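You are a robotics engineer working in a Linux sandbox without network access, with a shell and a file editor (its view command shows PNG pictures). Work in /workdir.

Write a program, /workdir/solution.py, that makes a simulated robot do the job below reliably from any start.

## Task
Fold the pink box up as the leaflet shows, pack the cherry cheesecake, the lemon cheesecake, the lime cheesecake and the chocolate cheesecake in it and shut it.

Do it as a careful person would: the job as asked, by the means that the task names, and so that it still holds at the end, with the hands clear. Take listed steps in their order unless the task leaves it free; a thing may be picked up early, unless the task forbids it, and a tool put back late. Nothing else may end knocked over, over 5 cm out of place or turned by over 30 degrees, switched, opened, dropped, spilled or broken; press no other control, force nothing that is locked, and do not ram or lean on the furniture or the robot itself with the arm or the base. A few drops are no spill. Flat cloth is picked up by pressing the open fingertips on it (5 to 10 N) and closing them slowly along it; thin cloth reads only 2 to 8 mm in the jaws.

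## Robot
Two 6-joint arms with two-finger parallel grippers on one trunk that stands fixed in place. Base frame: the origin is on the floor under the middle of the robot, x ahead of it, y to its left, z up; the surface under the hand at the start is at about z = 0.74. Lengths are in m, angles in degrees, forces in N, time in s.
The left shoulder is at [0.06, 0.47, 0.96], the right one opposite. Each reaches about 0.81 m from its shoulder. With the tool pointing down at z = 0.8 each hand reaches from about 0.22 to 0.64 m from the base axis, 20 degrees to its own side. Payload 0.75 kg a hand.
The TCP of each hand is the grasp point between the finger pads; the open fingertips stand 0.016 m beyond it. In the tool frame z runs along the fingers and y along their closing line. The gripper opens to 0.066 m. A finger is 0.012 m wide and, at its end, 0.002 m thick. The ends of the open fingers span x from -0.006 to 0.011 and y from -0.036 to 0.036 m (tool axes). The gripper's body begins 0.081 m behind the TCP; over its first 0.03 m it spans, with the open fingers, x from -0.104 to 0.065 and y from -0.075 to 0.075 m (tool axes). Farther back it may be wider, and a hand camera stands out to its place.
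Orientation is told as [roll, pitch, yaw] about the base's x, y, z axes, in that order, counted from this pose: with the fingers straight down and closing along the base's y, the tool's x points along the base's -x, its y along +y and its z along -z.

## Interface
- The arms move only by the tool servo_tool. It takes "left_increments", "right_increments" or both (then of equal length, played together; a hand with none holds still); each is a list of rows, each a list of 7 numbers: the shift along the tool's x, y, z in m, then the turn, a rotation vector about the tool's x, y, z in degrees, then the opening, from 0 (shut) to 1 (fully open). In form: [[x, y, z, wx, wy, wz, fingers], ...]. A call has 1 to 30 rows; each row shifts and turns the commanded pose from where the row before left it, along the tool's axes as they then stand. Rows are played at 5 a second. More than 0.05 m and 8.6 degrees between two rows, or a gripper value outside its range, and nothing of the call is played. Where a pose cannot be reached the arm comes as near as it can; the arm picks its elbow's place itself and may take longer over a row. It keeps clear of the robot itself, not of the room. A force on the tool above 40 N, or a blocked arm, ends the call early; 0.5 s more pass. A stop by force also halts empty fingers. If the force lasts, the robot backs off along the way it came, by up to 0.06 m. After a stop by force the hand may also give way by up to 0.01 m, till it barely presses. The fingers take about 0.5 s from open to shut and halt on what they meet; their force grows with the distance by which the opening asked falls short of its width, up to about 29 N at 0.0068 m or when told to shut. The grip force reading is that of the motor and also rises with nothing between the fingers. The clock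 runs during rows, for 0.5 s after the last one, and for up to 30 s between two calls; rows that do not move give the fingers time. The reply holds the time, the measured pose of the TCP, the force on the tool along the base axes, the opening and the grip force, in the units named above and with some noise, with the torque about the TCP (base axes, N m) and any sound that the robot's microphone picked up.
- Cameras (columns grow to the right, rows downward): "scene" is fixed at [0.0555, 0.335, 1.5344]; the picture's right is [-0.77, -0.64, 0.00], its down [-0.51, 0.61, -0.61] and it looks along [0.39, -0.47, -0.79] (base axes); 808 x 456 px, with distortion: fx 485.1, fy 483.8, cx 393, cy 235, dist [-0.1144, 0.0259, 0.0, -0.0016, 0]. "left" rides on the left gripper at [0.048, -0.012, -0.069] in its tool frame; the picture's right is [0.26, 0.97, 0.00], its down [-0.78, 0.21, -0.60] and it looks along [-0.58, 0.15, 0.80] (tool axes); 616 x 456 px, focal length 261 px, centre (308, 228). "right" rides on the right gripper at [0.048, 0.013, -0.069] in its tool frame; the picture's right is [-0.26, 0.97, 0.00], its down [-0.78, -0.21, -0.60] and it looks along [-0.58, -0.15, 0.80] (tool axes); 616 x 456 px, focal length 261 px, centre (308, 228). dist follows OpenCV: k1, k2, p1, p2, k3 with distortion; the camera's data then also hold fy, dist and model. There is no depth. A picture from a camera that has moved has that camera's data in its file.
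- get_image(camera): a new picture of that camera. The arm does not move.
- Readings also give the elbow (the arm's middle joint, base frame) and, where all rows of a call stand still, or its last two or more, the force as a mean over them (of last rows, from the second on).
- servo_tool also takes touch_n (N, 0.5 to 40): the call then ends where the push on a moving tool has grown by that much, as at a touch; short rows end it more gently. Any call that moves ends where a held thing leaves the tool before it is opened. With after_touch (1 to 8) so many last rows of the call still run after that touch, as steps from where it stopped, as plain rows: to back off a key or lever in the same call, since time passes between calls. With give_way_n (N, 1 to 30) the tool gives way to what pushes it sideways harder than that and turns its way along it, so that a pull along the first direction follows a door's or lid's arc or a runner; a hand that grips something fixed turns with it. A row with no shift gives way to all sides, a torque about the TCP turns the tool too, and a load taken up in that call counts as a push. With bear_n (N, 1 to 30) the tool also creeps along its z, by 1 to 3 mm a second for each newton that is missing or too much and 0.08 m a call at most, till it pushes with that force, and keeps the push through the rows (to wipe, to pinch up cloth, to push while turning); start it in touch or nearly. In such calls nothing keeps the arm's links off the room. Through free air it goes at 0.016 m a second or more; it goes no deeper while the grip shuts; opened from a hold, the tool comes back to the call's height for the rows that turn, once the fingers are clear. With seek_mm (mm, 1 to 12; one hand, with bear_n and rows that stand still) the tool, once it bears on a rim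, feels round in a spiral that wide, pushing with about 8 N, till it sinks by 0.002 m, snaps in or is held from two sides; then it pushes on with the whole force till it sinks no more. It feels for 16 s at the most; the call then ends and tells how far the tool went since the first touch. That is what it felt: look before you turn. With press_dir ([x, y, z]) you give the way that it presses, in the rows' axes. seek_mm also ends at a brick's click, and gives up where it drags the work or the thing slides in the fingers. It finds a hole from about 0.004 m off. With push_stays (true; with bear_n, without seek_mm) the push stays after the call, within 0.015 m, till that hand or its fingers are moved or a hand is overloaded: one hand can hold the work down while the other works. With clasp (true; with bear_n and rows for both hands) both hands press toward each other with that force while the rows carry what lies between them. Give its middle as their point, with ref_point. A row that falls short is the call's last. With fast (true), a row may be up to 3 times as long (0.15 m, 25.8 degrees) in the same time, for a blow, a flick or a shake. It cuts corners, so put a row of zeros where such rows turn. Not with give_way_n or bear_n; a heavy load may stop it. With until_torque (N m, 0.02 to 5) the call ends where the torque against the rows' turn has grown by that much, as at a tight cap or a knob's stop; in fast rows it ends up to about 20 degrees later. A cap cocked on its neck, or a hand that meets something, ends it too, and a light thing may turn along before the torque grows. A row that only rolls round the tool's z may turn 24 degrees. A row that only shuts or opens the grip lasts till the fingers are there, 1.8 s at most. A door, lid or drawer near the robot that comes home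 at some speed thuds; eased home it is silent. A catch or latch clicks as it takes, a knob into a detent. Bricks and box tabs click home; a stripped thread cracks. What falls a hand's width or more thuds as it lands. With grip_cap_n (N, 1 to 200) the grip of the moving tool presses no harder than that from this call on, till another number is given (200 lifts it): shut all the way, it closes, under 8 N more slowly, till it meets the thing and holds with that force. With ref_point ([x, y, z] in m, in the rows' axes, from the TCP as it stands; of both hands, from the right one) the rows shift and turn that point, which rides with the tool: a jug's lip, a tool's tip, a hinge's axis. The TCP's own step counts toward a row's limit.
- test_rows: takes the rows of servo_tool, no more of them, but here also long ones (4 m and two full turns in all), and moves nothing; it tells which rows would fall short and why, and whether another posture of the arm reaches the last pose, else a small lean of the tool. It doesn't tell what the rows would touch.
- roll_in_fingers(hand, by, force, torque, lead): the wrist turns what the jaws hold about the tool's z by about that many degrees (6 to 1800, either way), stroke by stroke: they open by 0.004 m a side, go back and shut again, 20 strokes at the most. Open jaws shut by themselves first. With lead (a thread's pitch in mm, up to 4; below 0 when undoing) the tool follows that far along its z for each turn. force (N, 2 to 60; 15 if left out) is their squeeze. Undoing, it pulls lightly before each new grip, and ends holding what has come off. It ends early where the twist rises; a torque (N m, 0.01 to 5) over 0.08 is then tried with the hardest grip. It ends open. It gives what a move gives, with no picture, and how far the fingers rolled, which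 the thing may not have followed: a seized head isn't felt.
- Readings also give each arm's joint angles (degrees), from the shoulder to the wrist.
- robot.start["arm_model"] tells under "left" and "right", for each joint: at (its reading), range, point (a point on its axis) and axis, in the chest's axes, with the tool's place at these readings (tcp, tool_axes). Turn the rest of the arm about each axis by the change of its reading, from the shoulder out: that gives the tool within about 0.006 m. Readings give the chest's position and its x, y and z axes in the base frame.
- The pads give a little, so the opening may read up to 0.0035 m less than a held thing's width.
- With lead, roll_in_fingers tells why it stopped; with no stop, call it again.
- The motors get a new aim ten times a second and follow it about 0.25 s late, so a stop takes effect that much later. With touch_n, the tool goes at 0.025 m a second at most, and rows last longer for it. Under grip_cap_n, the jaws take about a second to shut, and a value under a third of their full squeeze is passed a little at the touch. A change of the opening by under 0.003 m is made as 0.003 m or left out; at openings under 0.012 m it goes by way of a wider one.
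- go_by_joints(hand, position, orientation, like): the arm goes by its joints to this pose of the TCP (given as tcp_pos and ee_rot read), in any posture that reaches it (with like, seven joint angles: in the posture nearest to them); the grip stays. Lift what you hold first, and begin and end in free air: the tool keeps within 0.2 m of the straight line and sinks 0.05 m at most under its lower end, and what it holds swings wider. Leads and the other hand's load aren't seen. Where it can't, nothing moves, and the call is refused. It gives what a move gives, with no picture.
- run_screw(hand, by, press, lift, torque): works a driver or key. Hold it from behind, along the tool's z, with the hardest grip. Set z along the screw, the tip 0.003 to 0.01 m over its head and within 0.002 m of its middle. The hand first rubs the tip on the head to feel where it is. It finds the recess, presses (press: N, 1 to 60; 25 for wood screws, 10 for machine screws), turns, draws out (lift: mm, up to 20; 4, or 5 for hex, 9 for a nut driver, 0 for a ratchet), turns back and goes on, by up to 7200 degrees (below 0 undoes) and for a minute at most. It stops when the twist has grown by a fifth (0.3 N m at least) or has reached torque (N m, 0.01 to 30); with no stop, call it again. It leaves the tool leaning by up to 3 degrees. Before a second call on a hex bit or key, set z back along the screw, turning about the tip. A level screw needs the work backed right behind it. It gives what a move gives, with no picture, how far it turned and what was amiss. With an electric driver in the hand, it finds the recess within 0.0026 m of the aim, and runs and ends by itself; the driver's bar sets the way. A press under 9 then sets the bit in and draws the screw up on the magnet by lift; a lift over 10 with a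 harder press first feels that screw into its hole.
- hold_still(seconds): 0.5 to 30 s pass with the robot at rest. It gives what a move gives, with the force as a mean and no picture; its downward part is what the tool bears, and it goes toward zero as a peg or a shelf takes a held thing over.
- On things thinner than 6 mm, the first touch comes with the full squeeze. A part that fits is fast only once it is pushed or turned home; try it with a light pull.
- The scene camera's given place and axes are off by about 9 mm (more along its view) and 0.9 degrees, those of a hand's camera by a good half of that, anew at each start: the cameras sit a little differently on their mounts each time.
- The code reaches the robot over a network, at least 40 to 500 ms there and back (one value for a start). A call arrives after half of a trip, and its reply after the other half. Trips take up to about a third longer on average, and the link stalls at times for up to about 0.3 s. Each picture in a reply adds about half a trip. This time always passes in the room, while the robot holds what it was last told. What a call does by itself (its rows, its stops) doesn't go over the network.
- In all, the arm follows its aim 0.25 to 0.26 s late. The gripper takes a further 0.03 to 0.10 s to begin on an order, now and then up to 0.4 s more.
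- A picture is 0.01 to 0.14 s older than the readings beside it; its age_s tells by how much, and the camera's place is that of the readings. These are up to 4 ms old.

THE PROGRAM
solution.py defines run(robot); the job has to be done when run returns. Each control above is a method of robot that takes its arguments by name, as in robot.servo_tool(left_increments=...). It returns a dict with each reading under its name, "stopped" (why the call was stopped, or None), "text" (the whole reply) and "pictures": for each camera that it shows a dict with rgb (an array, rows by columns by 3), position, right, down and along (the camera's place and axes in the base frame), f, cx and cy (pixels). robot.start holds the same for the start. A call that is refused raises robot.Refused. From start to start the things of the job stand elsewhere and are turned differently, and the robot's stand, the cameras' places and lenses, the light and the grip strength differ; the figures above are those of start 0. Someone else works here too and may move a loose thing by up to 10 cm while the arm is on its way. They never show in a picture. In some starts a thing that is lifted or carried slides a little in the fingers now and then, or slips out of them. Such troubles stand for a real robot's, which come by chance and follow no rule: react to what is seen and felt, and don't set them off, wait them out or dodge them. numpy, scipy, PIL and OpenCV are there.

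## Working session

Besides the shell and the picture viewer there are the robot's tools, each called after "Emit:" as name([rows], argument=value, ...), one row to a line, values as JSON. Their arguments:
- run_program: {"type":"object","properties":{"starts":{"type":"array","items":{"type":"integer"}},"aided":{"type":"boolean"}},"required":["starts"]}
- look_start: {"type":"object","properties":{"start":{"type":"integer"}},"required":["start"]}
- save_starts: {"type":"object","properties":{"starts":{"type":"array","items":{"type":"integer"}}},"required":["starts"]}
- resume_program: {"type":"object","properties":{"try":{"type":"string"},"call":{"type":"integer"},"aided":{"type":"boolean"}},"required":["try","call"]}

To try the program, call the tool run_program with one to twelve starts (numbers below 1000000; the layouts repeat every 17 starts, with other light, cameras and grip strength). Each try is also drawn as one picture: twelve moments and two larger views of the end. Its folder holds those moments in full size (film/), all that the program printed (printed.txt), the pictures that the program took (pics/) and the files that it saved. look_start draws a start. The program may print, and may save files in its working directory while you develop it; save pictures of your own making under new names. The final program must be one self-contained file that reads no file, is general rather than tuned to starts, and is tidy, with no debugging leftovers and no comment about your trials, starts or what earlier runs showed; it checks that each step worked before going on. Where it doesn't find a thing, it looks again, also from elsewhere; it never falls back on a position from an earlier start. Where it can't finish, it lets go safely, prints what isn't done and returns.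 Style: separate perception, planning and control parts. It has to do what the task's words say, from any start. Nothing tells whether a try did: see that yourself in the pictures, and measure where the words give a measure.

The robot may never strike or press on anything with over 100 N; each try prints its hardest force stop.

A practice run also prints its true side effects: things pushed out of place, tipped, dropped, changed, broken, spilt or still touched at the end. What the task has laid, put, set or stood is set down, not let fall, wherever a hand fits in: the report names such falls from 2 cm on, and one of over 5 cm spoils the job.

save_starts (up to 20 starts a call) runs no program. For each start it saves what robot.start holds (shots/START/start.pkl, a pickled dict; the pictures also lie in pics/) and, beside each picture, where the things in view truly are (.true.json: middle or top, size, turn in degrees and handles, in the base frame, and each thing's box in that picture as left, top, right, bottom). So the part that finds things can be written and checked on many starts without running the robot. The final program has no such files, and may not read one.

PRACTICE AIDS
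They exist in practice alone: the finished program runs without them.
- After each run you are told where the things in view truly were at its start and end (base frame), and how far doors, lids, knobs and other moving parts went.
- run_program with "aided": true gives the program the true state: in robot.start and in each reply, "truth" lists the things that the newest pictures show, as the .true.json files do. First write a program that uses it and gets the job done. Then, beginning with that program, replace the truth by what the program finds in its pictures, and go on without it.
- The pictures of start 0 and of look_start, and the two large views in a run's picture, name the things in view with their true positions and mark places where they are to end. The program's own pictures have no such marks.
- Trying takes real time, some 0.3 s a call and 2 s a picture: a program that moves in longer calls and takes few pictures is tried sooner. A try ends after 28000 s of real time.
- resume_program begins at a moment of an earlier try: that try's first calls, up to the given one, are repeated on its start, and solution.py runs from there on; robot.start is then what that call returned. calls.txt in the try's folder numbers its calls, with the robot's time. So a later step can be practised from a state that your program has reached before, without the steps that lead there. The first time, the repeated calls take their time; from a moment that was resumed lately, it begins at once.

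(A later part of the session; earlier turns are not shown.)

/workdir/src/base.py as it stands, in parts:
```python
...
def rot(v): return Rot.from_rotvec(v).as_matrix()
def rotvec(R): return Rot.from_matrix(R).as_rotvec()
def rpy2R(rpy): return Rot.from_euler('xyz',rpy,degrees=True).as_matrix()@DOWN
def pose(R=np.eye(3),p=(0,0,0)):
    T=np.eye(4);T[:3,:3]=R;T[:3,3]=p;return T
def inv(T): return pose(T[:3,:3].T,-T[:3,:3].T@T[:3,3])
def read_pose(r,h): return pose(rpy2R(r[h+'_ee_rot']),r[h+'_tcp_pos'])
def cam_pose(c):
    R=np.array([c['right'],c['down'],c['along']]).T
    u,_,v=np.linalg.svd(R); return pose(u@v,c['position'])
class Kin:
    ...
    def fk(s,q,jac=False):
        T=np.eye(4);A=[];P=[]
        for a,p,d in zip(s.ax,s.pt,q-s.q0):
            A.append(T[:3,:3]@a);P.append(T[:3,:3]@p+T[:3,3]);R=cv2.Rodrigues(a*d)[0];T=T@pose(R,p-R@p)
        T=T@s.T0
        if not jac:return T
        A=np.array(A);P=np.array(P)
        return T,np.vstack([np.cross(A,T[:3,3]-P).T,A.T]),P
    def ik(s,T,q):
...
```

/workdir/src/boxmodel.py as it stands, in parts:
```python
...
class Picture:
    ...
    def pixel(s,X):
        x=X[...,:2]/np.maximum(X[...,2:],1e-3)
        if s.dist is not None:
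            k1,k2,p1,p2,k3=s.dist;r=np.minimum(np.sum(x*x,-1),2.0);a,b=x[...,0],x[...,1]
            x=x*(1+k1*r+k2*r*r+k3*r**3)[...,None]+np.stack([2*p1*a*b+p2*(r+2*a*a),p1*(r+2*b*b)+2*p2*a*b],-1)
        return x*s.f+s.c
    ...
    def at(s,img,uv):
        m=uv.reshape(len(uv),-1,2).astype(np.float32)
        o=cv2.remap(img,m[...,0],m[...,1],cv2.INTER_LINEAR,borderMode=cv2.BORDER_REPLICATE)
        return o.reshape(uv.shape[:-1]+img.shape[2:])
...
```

View /workdir/tmp/m1.png

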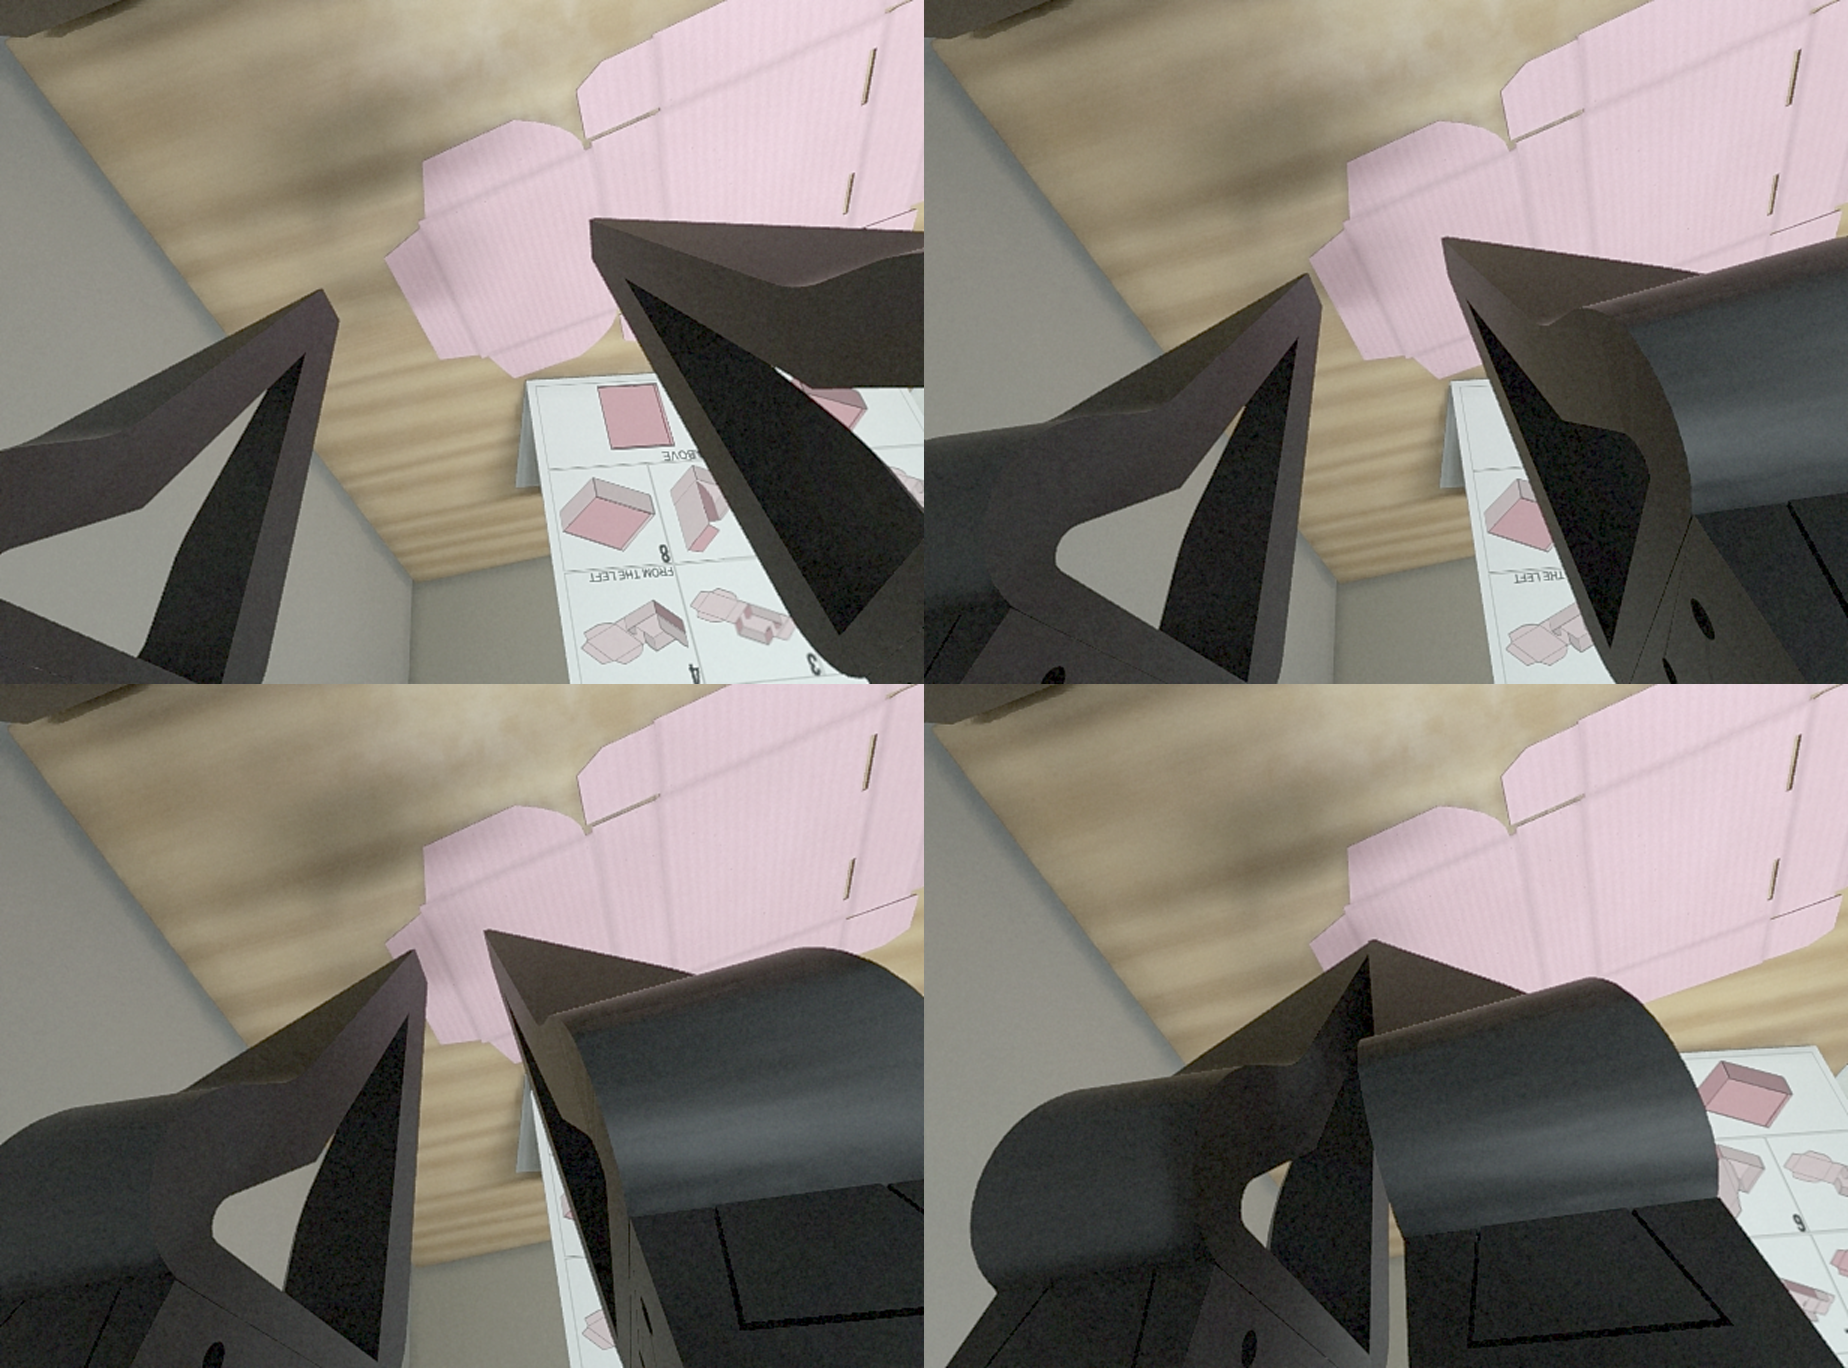

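```bash
cd /workdir; cat > tmp/an8.py <<'E'
import sys;sys.path.insert(0,'src')
from base import *
np.set_printoptions(precision=2,suppress=True,linewidth=200)
for run in('003_start0','003_start16'):
  log=pickle.load(open(f'runs/{run}/log.pkl','rb'));st=log[0][1]
  for H in('right','left'):
    K=Kin(st,H);prev=None;D=[]
    for e in log[1:]:
        if e[0]!='move' or e[1]!=H:continue
        _,h,T,r=e
        q=np.radians(r[h+'_joint angles'])[Kin.J];M=read_pose(r,h)
        qc,err=K.ik(T,q);qm,_=K.ik(M,q)
        F,J,P=K.fk(qm,True);reach=np.hypot(*(P[4]-P[1])[:2])
        if prev is not None and err<1e-4:D.append((np.degrees(qm-prev),np.degrees(qm-qc),reach))
        prev=qm
    mv=np.array([d[0] for d in D]);dq=np.array([d[1] for d in D]);re=np.array([d[2] for d in D])
    print(run,H)
    for j in range(6):
        o=''
        for s in(1,-1):
            for nm,sel in(('small',(s*mv[:,j]>0.25)&(s*mv[:,j]<2.5)),('big',s*mv[:,j]>2.5)):
                o+=' %+d %s %5.2f±%.2f(%2d)'%(s,nm,dq[sel,j].mean(),dq[sel,j].std(),sel.sum()) if sel.any() else ''
        print(j,o)
    for s in(1,-1):
        sel=s*mv[:,1]>.25;print('shoulder vs reach',s,np.polyfit(re[sel]-0.45,dq[sel,1],1))
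E
python3 tmp/an8.py
```

```text
003_start0 right
0  +1 small -0.15±0.10(27) +1 big -0.21±0.08( 4) -1 small  0.17±0.12(25) -1 big  0.06±0.22( 6)
1  +1 small -0.40±0.85(30) +1 big -0.49±0.28( 7) -1 small  1.74±0.45(25) -1 big  1.52±0.54( 8)
2  +1 small -0.50±0.25(34) +1 big -1.05±0.98(14) -1 small  0.46±0.27(33) -1 big  0.10±0.50(12)
3  +1 small  0.24±0.04( 5) +1 big  0.13±0.26( 8) -1 small  0.46±0.06( 5) -1 big  0.52±0.25( 5)
4  +1 small -0.25±0.19(43) +1 big -0.23±0.26( 9) -1 small  0.35±0.31(45) -1 big  0.25±0.48( 7)
5  +1 small -0.07±0.17(18) +1 big -0.13±0.16( 6) -1 small  0.31±0.24(18) -1 big  0.21±0.19( 8)
shoulder vs reach 1 [ 4.12 -0.65]
shoulder vs reach -1 [5.16 1.55]
003_start0 left
0  +1 small  0.01±0.83(18) +1 big  2.51±1.81( 6) -1 small  0.09±0.05(18) -1 big  3.44±3.97( 5)
1  +1 small -0.65±0.17(13) +1 big -2.12±2.84( 5) -1 small  1.73±1.15(12) -1 big -1.76±3.41( 5)
2  +1 small -0.29±1.71(33) +1 big  8.26±4.60( 6) -1 small  0.15±0.43(31) -1 big  5.55±6.39( 6)
3  +1 small -0.32±0.05( 9) +1 big -1.27±1.36( 6) -1 small -0.08±0.06(10) -1 big -5.86±3.95( 7)
4  +1 small  0.04±0.23(37) +1 big -3.36±4.71( 7) -1 small  0.54±0.16(35) -1 big -6.23±3.86( 6)
5  +1 small -0.07±0.11(17) +1 big 13.28±6.16( 6) -1 small  1.14±3.63(19) -1 big  5.15±4.81( 7)
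shoulder vs reach 1 [12.43 -2.1 ]
shoulder vs reach -1 [33.67 -1.04]
003_start16 right
0  +1 small -0.24±0.08(24) +1 big -0.26±0.15( 5) -1 small  0.11±0.09(26) -1 big -0.03±0.21( 7)
1  +1 small -0.63±0.23(26) +1 big -0.46±0.23( 6) -1 small  1.43±0.43(29) -1 big  1.15±0.31( 7)
2  +1 small -0.44±0.30(41) +1 big -0.17±0.32( 7) -1 small  0.48±0.37(34) -1 big  0.13±0.47( 6)
3  +1 small  0.33±0.03( 2) +1 big  0.49±0.22( 7) -1 small  0.53±0.04( 2) -1 big  0.77±0.31( 7)
4  +1 small -0.24±0.24(43) +1 big -0.20±0.24( 8) -1 small  0.11±0.19(45) -1 big  0.05±0.16( 6)
5  +1 small -0.60±0.21(20) +1 big -0.58±0.26( 6) -1 small -0.29±0.17(16) -1 big -0.15±0.22( 8)
shoulder vs reach 1 [ 1.92 -0.68]
shoulder vs reach -1 [4.72 1.35]
003_start16 left
0  +1 small -0.03±0.12(30) +1 big -0.00±0.12( 5) -1 small  0.31±0.08(28) -1 big  0.24±0.11( 6)
1  +1 small -0.63±0.14(28) +1 big -0.57±0.17( 5) -1 small  1.78±0.16(17) -1 big  1.54±0.46( 5)
2  +1 small -0.37±0.21(43) +1 big -0.27±0.18( 7) -1 small  0.45±0.21(40) -1 big  0.46±0.29( 8)
3  +1 small -0.94±0.16(19) +1 big -0.68±0.35( 7) -1 small -0.79±0.24(19) -1 big -0.66±0.41( 8)
4  +1 small -0.24±0.17(38) +1 big -0.17±0.20( 9) -1 small  0.33±0.21(42) -1 big  0.22±0.28( 6)
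5  +1 small  0.25±0.35(33) +1 big  0.08±0.40( 7) -1 small  0.50±0.31(33) -1 big  0.58±0.37( 8)
shoulder vs reach 1 [ 0.91 -0.66]
shoulder vs reach -1 [4.64 1.63]
```

```bash
cd /workdir; cat > tmp/an8.py <<'E'
import sys;sys.path.insert(0,'src')
from base import *
from scipy.optimize import least_squares
np.set_printoptions(precision=2,suppress=True,linewidth=200)
for run,H in(('003_start0','right'),('003_start16','right'),('003_start16','left')):
    log=pickle.load(open(f'runs/{run}/log.pkl','rb'));st=log[0][1]
    K=Kin(st,H);prev=None;D=[]
    for e in log[1:]:
        if e[0]!='move' or e[1]!=H:continue
        _,h,T,r=e
        q=np.radians(r[h+'_joint angles'])[Kin.J];M=read_pose(r,h)
        qc,err=K.ik(T,q);qm,_=K.ik(M,q)
        F,J,P=K.fk(qm,True);reach=np.hypot(*(P[4]-P[1])[:2])
        if prev is not None and err<1e-4 and np.abs(qm-qc).max()<0.05:D.append((np.degrees(qm-prev),np.degrees(qm-qc),reach,np.linalg.inv(J),T[:3,3]-st[H+'_tcp_pos']))
        prev=qm
    def res(x):
        r=[]
        for mv,dq,re,Ji,p in D:
            s=np.sign(mv);w=np.abs(mv)>0.25
            m=np.degrees(Ji@np.r_[x[:3]+np.cross(x[3:6],p),x[3:6]])-s*x[6:12]
            m[1]+=x[12]+x[13]*(re-.45)-s[1]*x[14]*(re-.45);m[2]+=x[15]
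            r+=list((dq-m)*w)
        return np.r_[r,x[:3]*100]
    s=least_squares(res,np.zeros(16),loss='soft_l1',f_scale=.3);x=s.x
    print(run,H,st[H+'_ee_rot'],'E',x[:3]*1e3,np.degrees(x[3:6]),'half',x[6:12],x[12:],np.sqrt((s.fun[:-3].reshape(-1,6)**2).mean(0)))
log=pickle.load(open(f'runs/003_start0/log.pkl','rb'))
t=[e[3]['text'] for e in log if e[0]=='move' and e[1]=='left']
import collections
c=collections.Counter(l[:230] for x in t for l in x.split('\n') if not l.startswith(('left_','right_','chest','t:','left joints')))
print(list(c)[:6])
E
python3 tmp/an8.py
```

```text
003_start0 right [-0.5, 0.5, 0.1] E [ 0.61  0.92 -1.26] [ 0.14  0.2  -0.16] half [0.16 1.1  0.49 0.15 0.29 0.18] [0.12 2.61 1.8  0.22] [0.09 0.23 0.31 0.1  0.2  0.15]
003_start16 right [-0.8, 0.4, 0.0] E [ 0.56 -0.06  5.77] [ 0.99 -0.23 -0.03] half [0.17 1.03 0.47 0.16 0.18 0.19] [0.66 3.38 1.59 0.49] [0.07 0.13 0.26 0.05 0.17 0.11]
003_start16 left [0.4, 0.5, 0.0] E [ 0.12 -0.3   3.69] [ 0.06 -0.63 -0.05] half [0.16 1.16 0.42 0.07 0.27 0.13] [0.74 2.2  1.74 0.15] [0.09 0.09 0.2  0.15 0.19 0.22]
['left hand out of reach, approached as far as the arm can: row 3 (row 3: the arm is stretched; short by 0.014 m and 6.0 degrees)', 'left hand out of reach, approached as far as the arm can: row 1 (row 1: the arm is stretched; short by 0.004 m and 0.0 degrees)', 'left hand out of reach, approached as far as the arm can: row 2 (row 2: the arm is stretched; short by 0.003 m and 0.0 degrees)']
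```

```bash
cd /workdir; cat > src/exp1.py <<'E'
def run(robot):
    st=robot.start
    cmd={h:read_pose(st,h) for h in('left','right')}
    log=[('start',st)]
    def go(h,T,g=1.0,v=0.02,hold=2):
        A=cmd[h];rv=rotvec(A[:3,:3].T@T[:3,:3]);d=T[:3,3]-A[:3,3]
        n=int(max(np.linalg.norm(d)/v,np.degrees(np.linalg.norm(rv))/6,1))+1
        rows=[];Rc=A[:3,:3]
        for i in range(n):
            rows.append([float(x) for x in list(Rc.T@d/n)+list(np.degrees(rv)/n)+[g]]); Rc=Rc@rot(rv/n)
        rows+= [[0,0,0,0,0,0,g]]*hold
        for i in range(0,len(rows),30): r=robot.servo_tool(**{h+'_increments':rows[i:i+30]})
        cmd[h]=T
        log.append(('move',h,T,r))
        print([l for l in r['text'].split('\n') if not l.startswith(('left_','right_','chest','t:','left joints','right joints','truth'))],r['stopped'])
        return r
    def pic(c):
        r=robot.get_image(camera=c); log.append(('pic',c,r)); return r
    go('right',pose(rpy2R([0,0,0]),[0.40,-0.17,0.86]))
    go('left',pose(rot([0,0,-1.3])@rpy2R([0,-40,0]),[0.37,0.05,0.93]))
    for k,(z,pit) in enumerate(((0.93,-40),(0.86,-55))):
        go('left',pose(rot([0,0,-1.4])@rpy2R([0,pit,0]),[0.385,-0.01,z]))
        for yaw in ((0,45,90,135,180) if k==0 else (180,135,90,45,0,-45,-90)):
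            go('right',pose(rot([0,0,np.radians(yaw)])@rpy2R([0,0,0]),[0.40,-0.17,0.86]),hold=3);pic('left')
    pickle.dump(log,open('log.pkl','wb'))
E
cat src/base.py src/exp1.py > solution.py
```

```text
(no output)
```

Emit:
run_program(starts=[16])

```text
start 16: the program ran to its end; ended at 47 s after 28 calls; force stops 0; side effects: none; picture: runs/004_start16/film.png
truly, at the start (base frame, m): pink box middle [0.397, -0.145, 0.741], turned -174.0 degrees; cherry cheesecake middle [0.29, 0.126, 0.762], turned -87.0 degrees; pink box inside top [0.397, -0.146, 0.743], turned -174.0 degrees; lemon cheesecake middle [0.37, 0.13, 0.762], turned -37.0 degrees; lime cheesecake middle [0.45, 0.133, 0.762], turned 13.0 degrees; chocolate cheesecake middle [0.529, 0.137, 0.762], turned 63.0 degrees; cake board middle [0.41, 0.132, 0.745], turned -87.0 degrees; pink box right front ear middle [0.281, -0.051, 0.741], turned to -0.0 degrees (shut 90.0, open 0.0); pink box inner wall middle [0.38, 0.014, 0.741], turned to 0.0 degrees (shut 90.0, open 0.0); pink box right side middle [0.292, -0.156, 0.741], turned to -0.0 degrees (shut 90.0, open 0.0); pink box front wall middle [0.386, -0.041, 0.741], turned to -0.0 degrees (shut 90.0, open 0.0); pink box wall top middle [0.383, -0.014, 0.741], turned to -0.0 degrees (shut 90.0, open 0.0); pink box left front ear middle [0.491, -0.029, 0.741], turned to -0.0 degrees (shut 90.0, open 0.0); cheesecloth middle [0.697, 0.195, 0.761], its own corners [[0.671, 0.182, 0.742], [0.653, 0.29, 0.765], [0.717, 0.218, 0.806], [0.768, 0.074, 0.741]], 23% lying open; pink box right back ear middle [0.303, -0.258, 0.741], turned to 0.0 degrees (shut 90.0, open 0.0); pink box back wall middle [0.408, -0.248,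 0.741], turned to -0.0 degrees (shut 90.0, open 0.0)
truly, at the end (base frame, m): pink box middle [0.397, -0.145, 0.741], turned -174.0 degrees; pink box inside top [0.397, -0.146, 0.743], turned -174.0 degrees; lemon cheesecake middle [0.37, 0.13, 0.762], turned -37.0 degrees; lime cheesecake middle [0.45, 0.133, 0.762], turned 13.0 degrees; chocolate cheesecake middle [0.529, 0.137, 0.762], turned 63.0 degrees; pink box wall top middle [0.383, -0.014, 0.741], turned to -0.0 degrees (shut 90.0, open 0.0); pink box inner wall middle [0.38, 0.014, 0.741], turned to 0.0 degrees (shut 90.0, open 0.0); pink box front wall middle [0.386, -0.041, 0.741], turned to -0.0 degrees (shut 90.0, open 0.0); pink box back wall middle [0.408, -0.248, 0.741], turned to -0.0 degrees (shut 90.0, open 0.0); pink box right side middle [0.292, -0.156, 0.741], turned to -0.0 degrees (shut 90.0, open 0.0); pink box left front ear middle [0.491, -0.029, 0.741], turned to -0.0 degrees (shut 90.0, open 0.0); pink box left side middle [0.503, -0.133, 0.741], turned to -0.0 degrees (shut 90.0, open 0.0); pink box right front ear middle [0.281, -0.051, 0.741], turned to -0.0 degrees (shut 90.0, open 0.0); pink box right back ear middle [0.303, -0.258, 0.741], turned to 0.0 degrees (shut 90.0, open 0.0); pink box left back ear middle [0.513, -0.236, 0.741], turned to 0.0 degrees (shut 90.0, open 0.0); cake board middle [0.41, 0.132, 0.745], turned -87.0 degrees
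truly, parts that move: pink box right front ear turns from 90 (shut) to 0 (open) degrees: -0 at the start, -0 to -0 on the way, -0 at the end; pink box inner wall turns from 90 (shut) to 0 (open) degrees: 0 at the start, 0 to 0 on the way, 0 at the end; pink box right side turns from 90 (shut) to 0 (open) degrees: -0 at the start, -0 to -0 on the way, -0 at the end; pink box front wall turns from 90 (shut) to 0 (open) degrees: -0 at the start, -0 to -0 on the way, -0 at the end; pink box wall top turns from 90 (shut) to 0 (open) degrees: -0 at the start, -0 to -0 on the way, -0 at the end; pink box left front ear turns from 90 (shut) to 0 (open) degrees: -0 at the start, -0 to -0 on the way, -0 at the end; pink box right back ear turns from 90 (shut) to 0 (open) degrees: 0 at the start, 0 to 0 on the way, 0 at the end; pink box back wall turns from 90 (shut) to 0 (open) degrees: -0 at the start, -0 to -0 on the way, -0 at the end
[] None
[] None
[] None
[] None
[] None
[] None
[] None
[] None
[] None
[] None
[] None
[] None
[] None
[] None
[] None
[] None
```

```bash
cd /workdir; cat > tmp/an7.py <<'E'
import sys;sys.path.insert(0,'src')
from boxmodel import *
log=pickle.load(open(f'runs/004_start16/log.pkl','rb'))
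P=[e for e in log if e[0]=='pic']
ims=[]
for i in (0,2,4,5,7,8,9,10,11):
    e=P[i]
    im=(255*(e[2]['pictures']['left']['rgb'][::-1,::-1,::-1]/255.)**0.5).astype(np.uint8)
    ims.append(im)
cv2.imwrite('tmp/m1.png',np.vstack([np.hstack(ims[i*3:i*3+3]) for i in range(3)]))
E
python3 tmp/an7.py
```

```text
(no output)
```

View /workdir/tmp/m1.png

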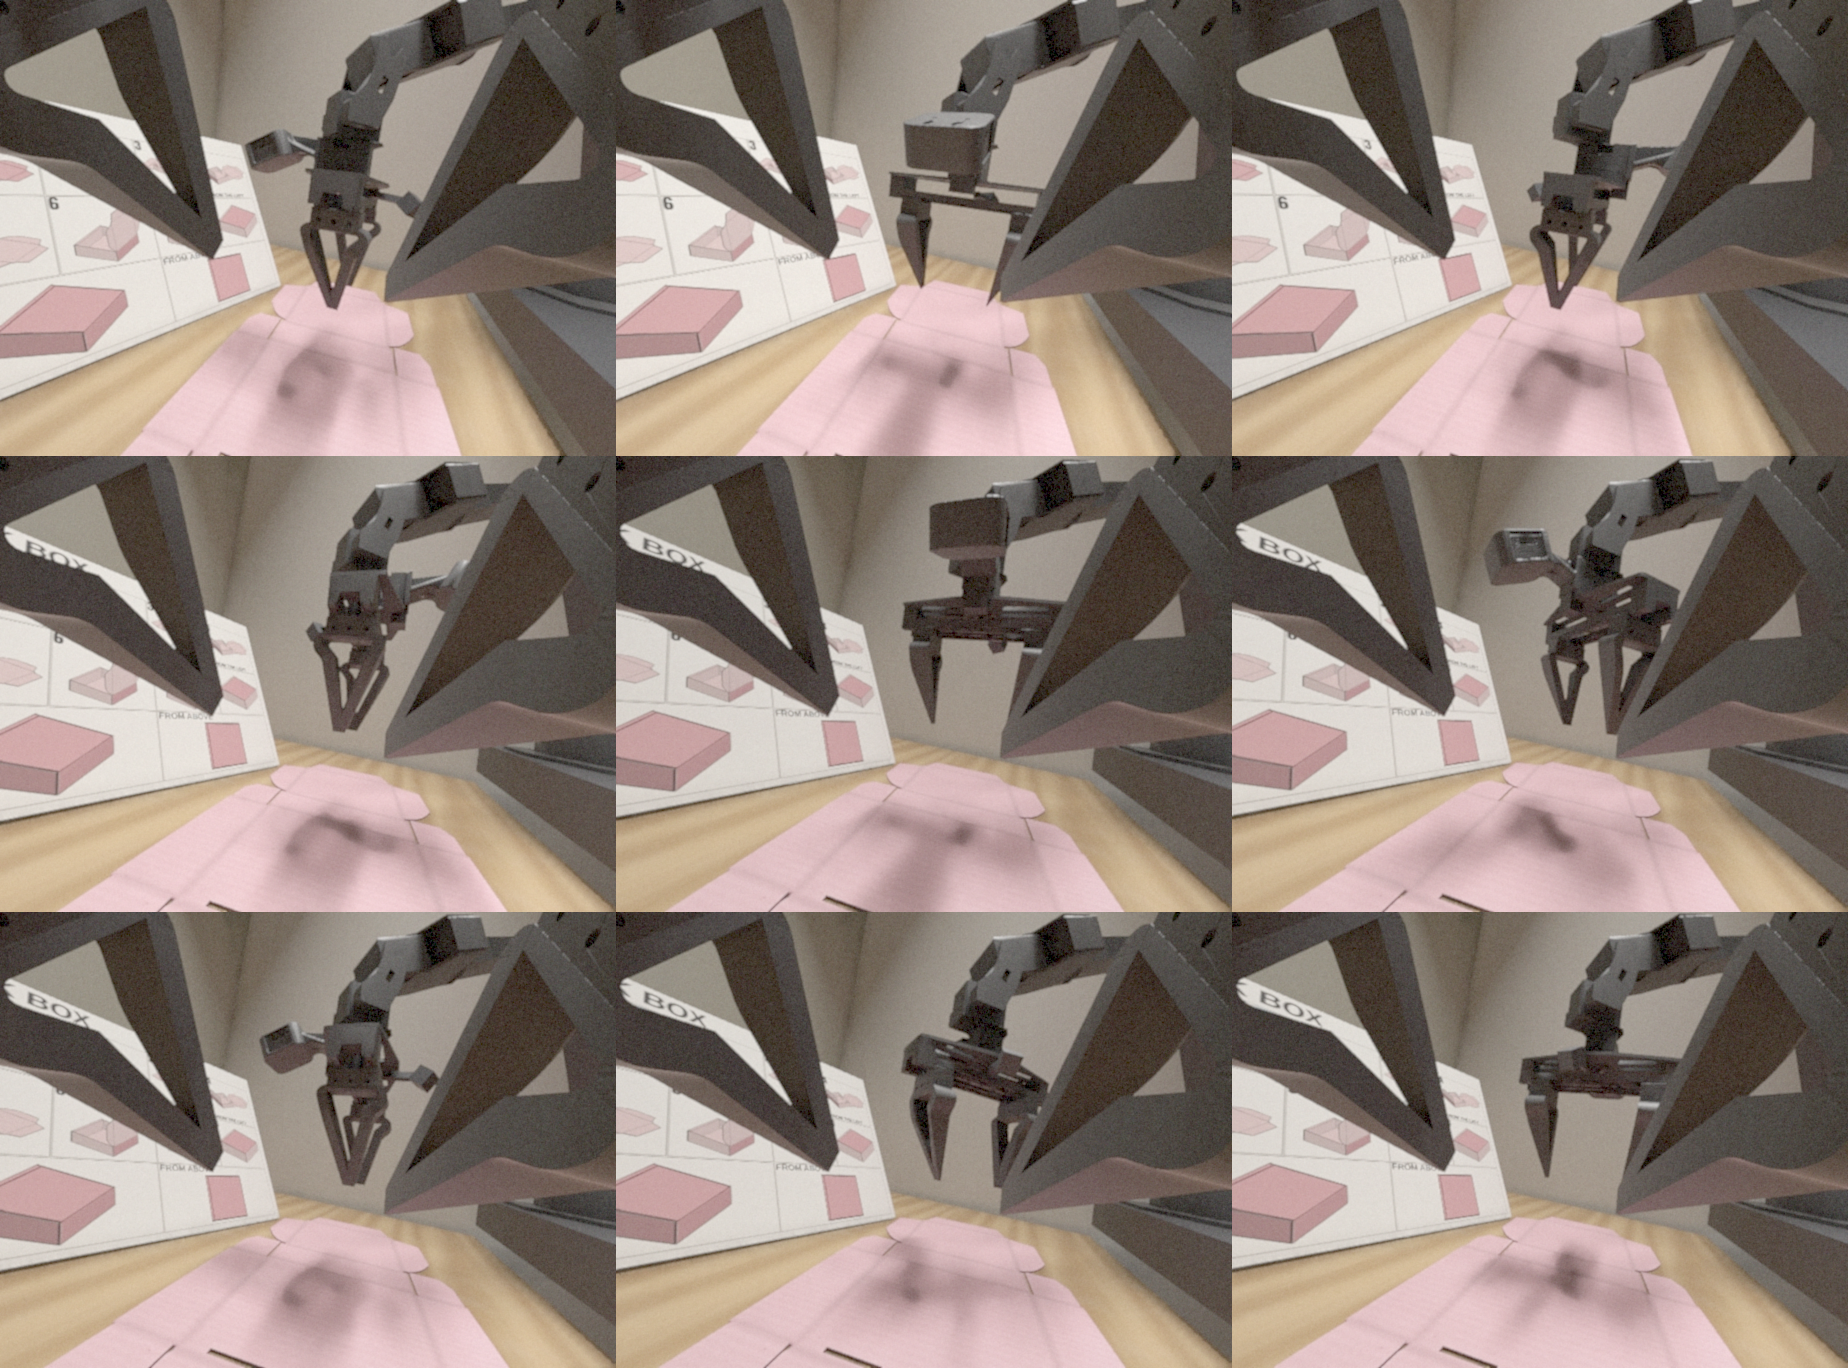

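```bash
cd /workdir; cat > tmp/fing.py <<'E'
import sys;sys.path.insert(0,'src')
from boxmodel import *
from scipy.optimize import least_squares
np.set_printoptions(precision=2,suppress=True,linewidth=200)
Ms={'left':[],'right':[]};data=[]
for s in range(17):
    st=pickle.load(open(f'shots/{s}/start.pkl','rb'))
    for h in Ms:
        Ms[h].append(inv(read_pose(st,h))@cam_pose(st['pictures'][h]))
        if h=='right' or s!=12:data.append((s,h,0.066,Picture(st['pictures'][h])))
M0={h:pose(Rot.from_matrix([m[:3,:3] for m in Ms[h]]).mean().as_matrix(),np.mean([m[:3,3] for m in Ms[h]],0)) for h in Ms}
for h in M0:print(h,np.round(rotvec(M0[h][:3,:3]),5).tolist(),np.round(M0[h][:3,3],5).tolist(),np.std([m[:3,3] for m in Ms[h]],0)*1e3)
for run,s in(('003_start0',0),('003_start16',16)):
    log=pickle.load(open(f'runs/{run}/log.pkl','rb'))
    for h in Ms:
        P=[e for e in log if e[0]=='pic' and e[1]==h][-5:];M=[e for e in log if e[0]=='move' and e[1]==h][-5:]
        for e,m in list(zip(P,M))[:3]:data.append((s,h,m[3][h+'_grip_width'],Picture(e[2]['pictures'][h])))
keys=sorted({(s,h) for s,h,_,_ in data})
# xa xb zt th | outer +x edge end (x,y) | inner -x edge end (x,y) | y0
g0=np.array([7,-4,16,1,22,12,-16,1,0.])
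def segs(g,w):
    xa,xb,zt,th,xo,yo,xi,yi,y0=g/1000;L=0.04;S=[]
    for s in(1,-1):
        p=lambda x,y,z:np.array([x,s*(w/2+y0+y),z])
        S+=[(p(xa,th,zt),p(xo,yo,zt-L),np.linspace(.08,.75,14),[1,0,0]),(p(xb,0,zt),p(xi,yi,zt-L),np.linspace(.08,1.2,18),[-1,-s,0]),(p(xa,0,zt),p(xb,0,zt),np.linspace(.25,.8,6),[0,-s,0.3])]
    return S
def proj(g,m,h,w,pic):
    Ci=inv(M0[h]@pose(rot(m[3:]),m[:3]));U=[];N=[]
    for a,b,t,o in segs(g,w):
        f=lambda X:pic.pixel(X@Ci[:3,:3].T+Ci[:3,3]);X=a+t[:,None]*(b-a);u=f(X);d=f(b)-f(a);n=np.array([d[1],-d[0]])/np.linalg.norm(d)
        n=n*np.sign(n@(f(a+1e-3*np.array(o))-f(a)));U.append(u);N.append(np.tile(n,(len(t),1)))
    return np.vstack(U),np.vstack(N)
def find(pic,u,n,reach):
    s=np.arange(-reach-3,reach+3.01,.5);uv=u[:,None]+s[None,:,None]*n[:,None];l=pic.at(pic.soft[...,0].copy(),uv)
    i=np.arange(6,len(s)-6);sc=np.log((l[:,i+4]+10)/(l[:,i-4]+10))*(l[:,i+4]>70);j=sc.argmax(1);r=np.arange(len(j));ok=sc[r,j]>.5;j+=6
    a,b=l[r,j-6],l[r,j+6];mix=np.clip((l[r[:,None],j[:,None]+np.arange(-6,7)]-b[:,None])/(a-b+1e-6)[:,None],0,1)
    return u+(s[j-6]+.5*(mix.sum(1)-.5))[:,None]*n,ok
x=np.r_[g0,np.zeros(6*len(keys))]
for reach in(35,25,15,8,4,3):
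    obs=[]
    for s,h,w,pic in data:
        k=keys.index((s,h));u,n=proj(x[:9],x[9+6*k:15+6*k],h,w,pic);obs.append((k,)+find(pic,u,n,reach))
    def one(g,m,d,o):
        u,n=proj(g,m,d[1],d[2],d[3]);return np.sum((u-o[1])*n,1)*o[2]
    for it in range(4):
        A=np.zeros((len(x),)*2);b=np.zeros(len(x));R=[]
        for d,o in zip(data,obs):
            k=o[0];ix=np.r_[0:9,9+6*k:15+6*k];v=x[ix];r=one(v[:9],v[9:],d,o);eps=np.r_[[1e-3]*9,[1e-6]*6]
            J=np.array([(one((v+e)[:9],(v+e)[9:],d,o)-r)/e.sum() for e in np.diag(eps)]).T
            w=1/(1+(r/(reach/4))**2)**2/.25;A[np.ix_(ix,ix)]+=J.T@(J*w[:,None]);b[ix]+=J.T@(w*r);R+=list(r[o[2]])
        W=np.r_[[1/25]*8,1/.01,np.tile([1/.003**2]*3+[1/.005**2]*3,len(keys))];x0=np.r_[g0,np.zeros(6*len(keys))]
        x-=np.linalg.solve(A+np.diag(W),b+W*(x-x0))
    print(reach,x[:9],np.median(np.abs(R)),len(R))
m=x[9:].reshape(-1,6)
for k,v in zip(keys,m):
    if k[0] in(0,16):print(k,v[:3]*1e3,np.degrees(v[3:]))
print('std',m[:,:3].std(0)*1e3,np.degrees(m[:,3:].std(0)),'mean',m[:,:3].mean(0)*1e3)
ims=[]
for d in data[-6:-4]+data[2:4]:
    s,h,w,pic=d;k=keys.index((s,h));u,n=proj(x[:9],m[k],h,w,pic)
    o=cv2.resize((255*(pic.rgb[...,::-1]/255)**.6).astype(np.uint8),None,fx=2,fy=2,interpolation=cv2.INTER_CUBIC)
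    for p in u:cv2.circle(o,tuple((p*2+.5).round().astype(int)),1,(0,255,0),-1)
    ims.append(o[220:620,250:1050])
cv2.imwrite('tmp/m1.png',np.vstack([np.hstack(ims[:2]),np.hstack(ims[2:])]))
E
python3 tmp/fing.py
```

```text
left [-0.54404, -0.41831, 1.26397] [0.04798, -0.01309, -0.06929] [0.69 0.68 0.17]
right [-0.44862, -0.58228, 1.75911] [0.04782, 0.01229, -0.06928] [0.57 0.48 0.67]
35 [  7.39  -2.46  16.39   2.83  15.19  20.57 -17.55   4.13  -0.17] 0.28145841737493416 2745
25 [  7.32  -2.43  16.53   2.4   15.31  20.12 -17.05   4.09  -0.14] 0.14884462694480782 2770
15 [  7.49  -2.28  16.62   2.04  15.51  19.77 -16.93   4.11  -0.09] 0.10877836604321187 2724
8 [  7.46  -2.32  16.84   1.89  15.49  19.58 -16.88   4.04  -0.01] 0.0898472552300837 2692
4 [  7.42  -2.39  16.99   1.78  15.46  19.42 -16.8    3.95   0.06] 0.08319579031710164 2669
3 [  7.67  -2.16  16.42   1.77  15.69  19.41 -16.51   3.91   0.07] 0.08295977246747677 2662
(0, 'left') [-2.88 -8.8   6.54] [-0.05  0.1   0.15]
(0, 'right') [ 0.22 -0.89 -9.55] [ 0.18 -0.28  0.11]
(16, 'left') [-2.76  1.29 -3.33] [-0.32 -0.08  0.09]
(16, 'right') [1.34 3.83 0.3 ] [0.49 0.04 0.43]
std [2.38 3.1  6.5 ] [0.19 0.25 0.23] mean [ 1.21 -0.02 -0.02]
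```

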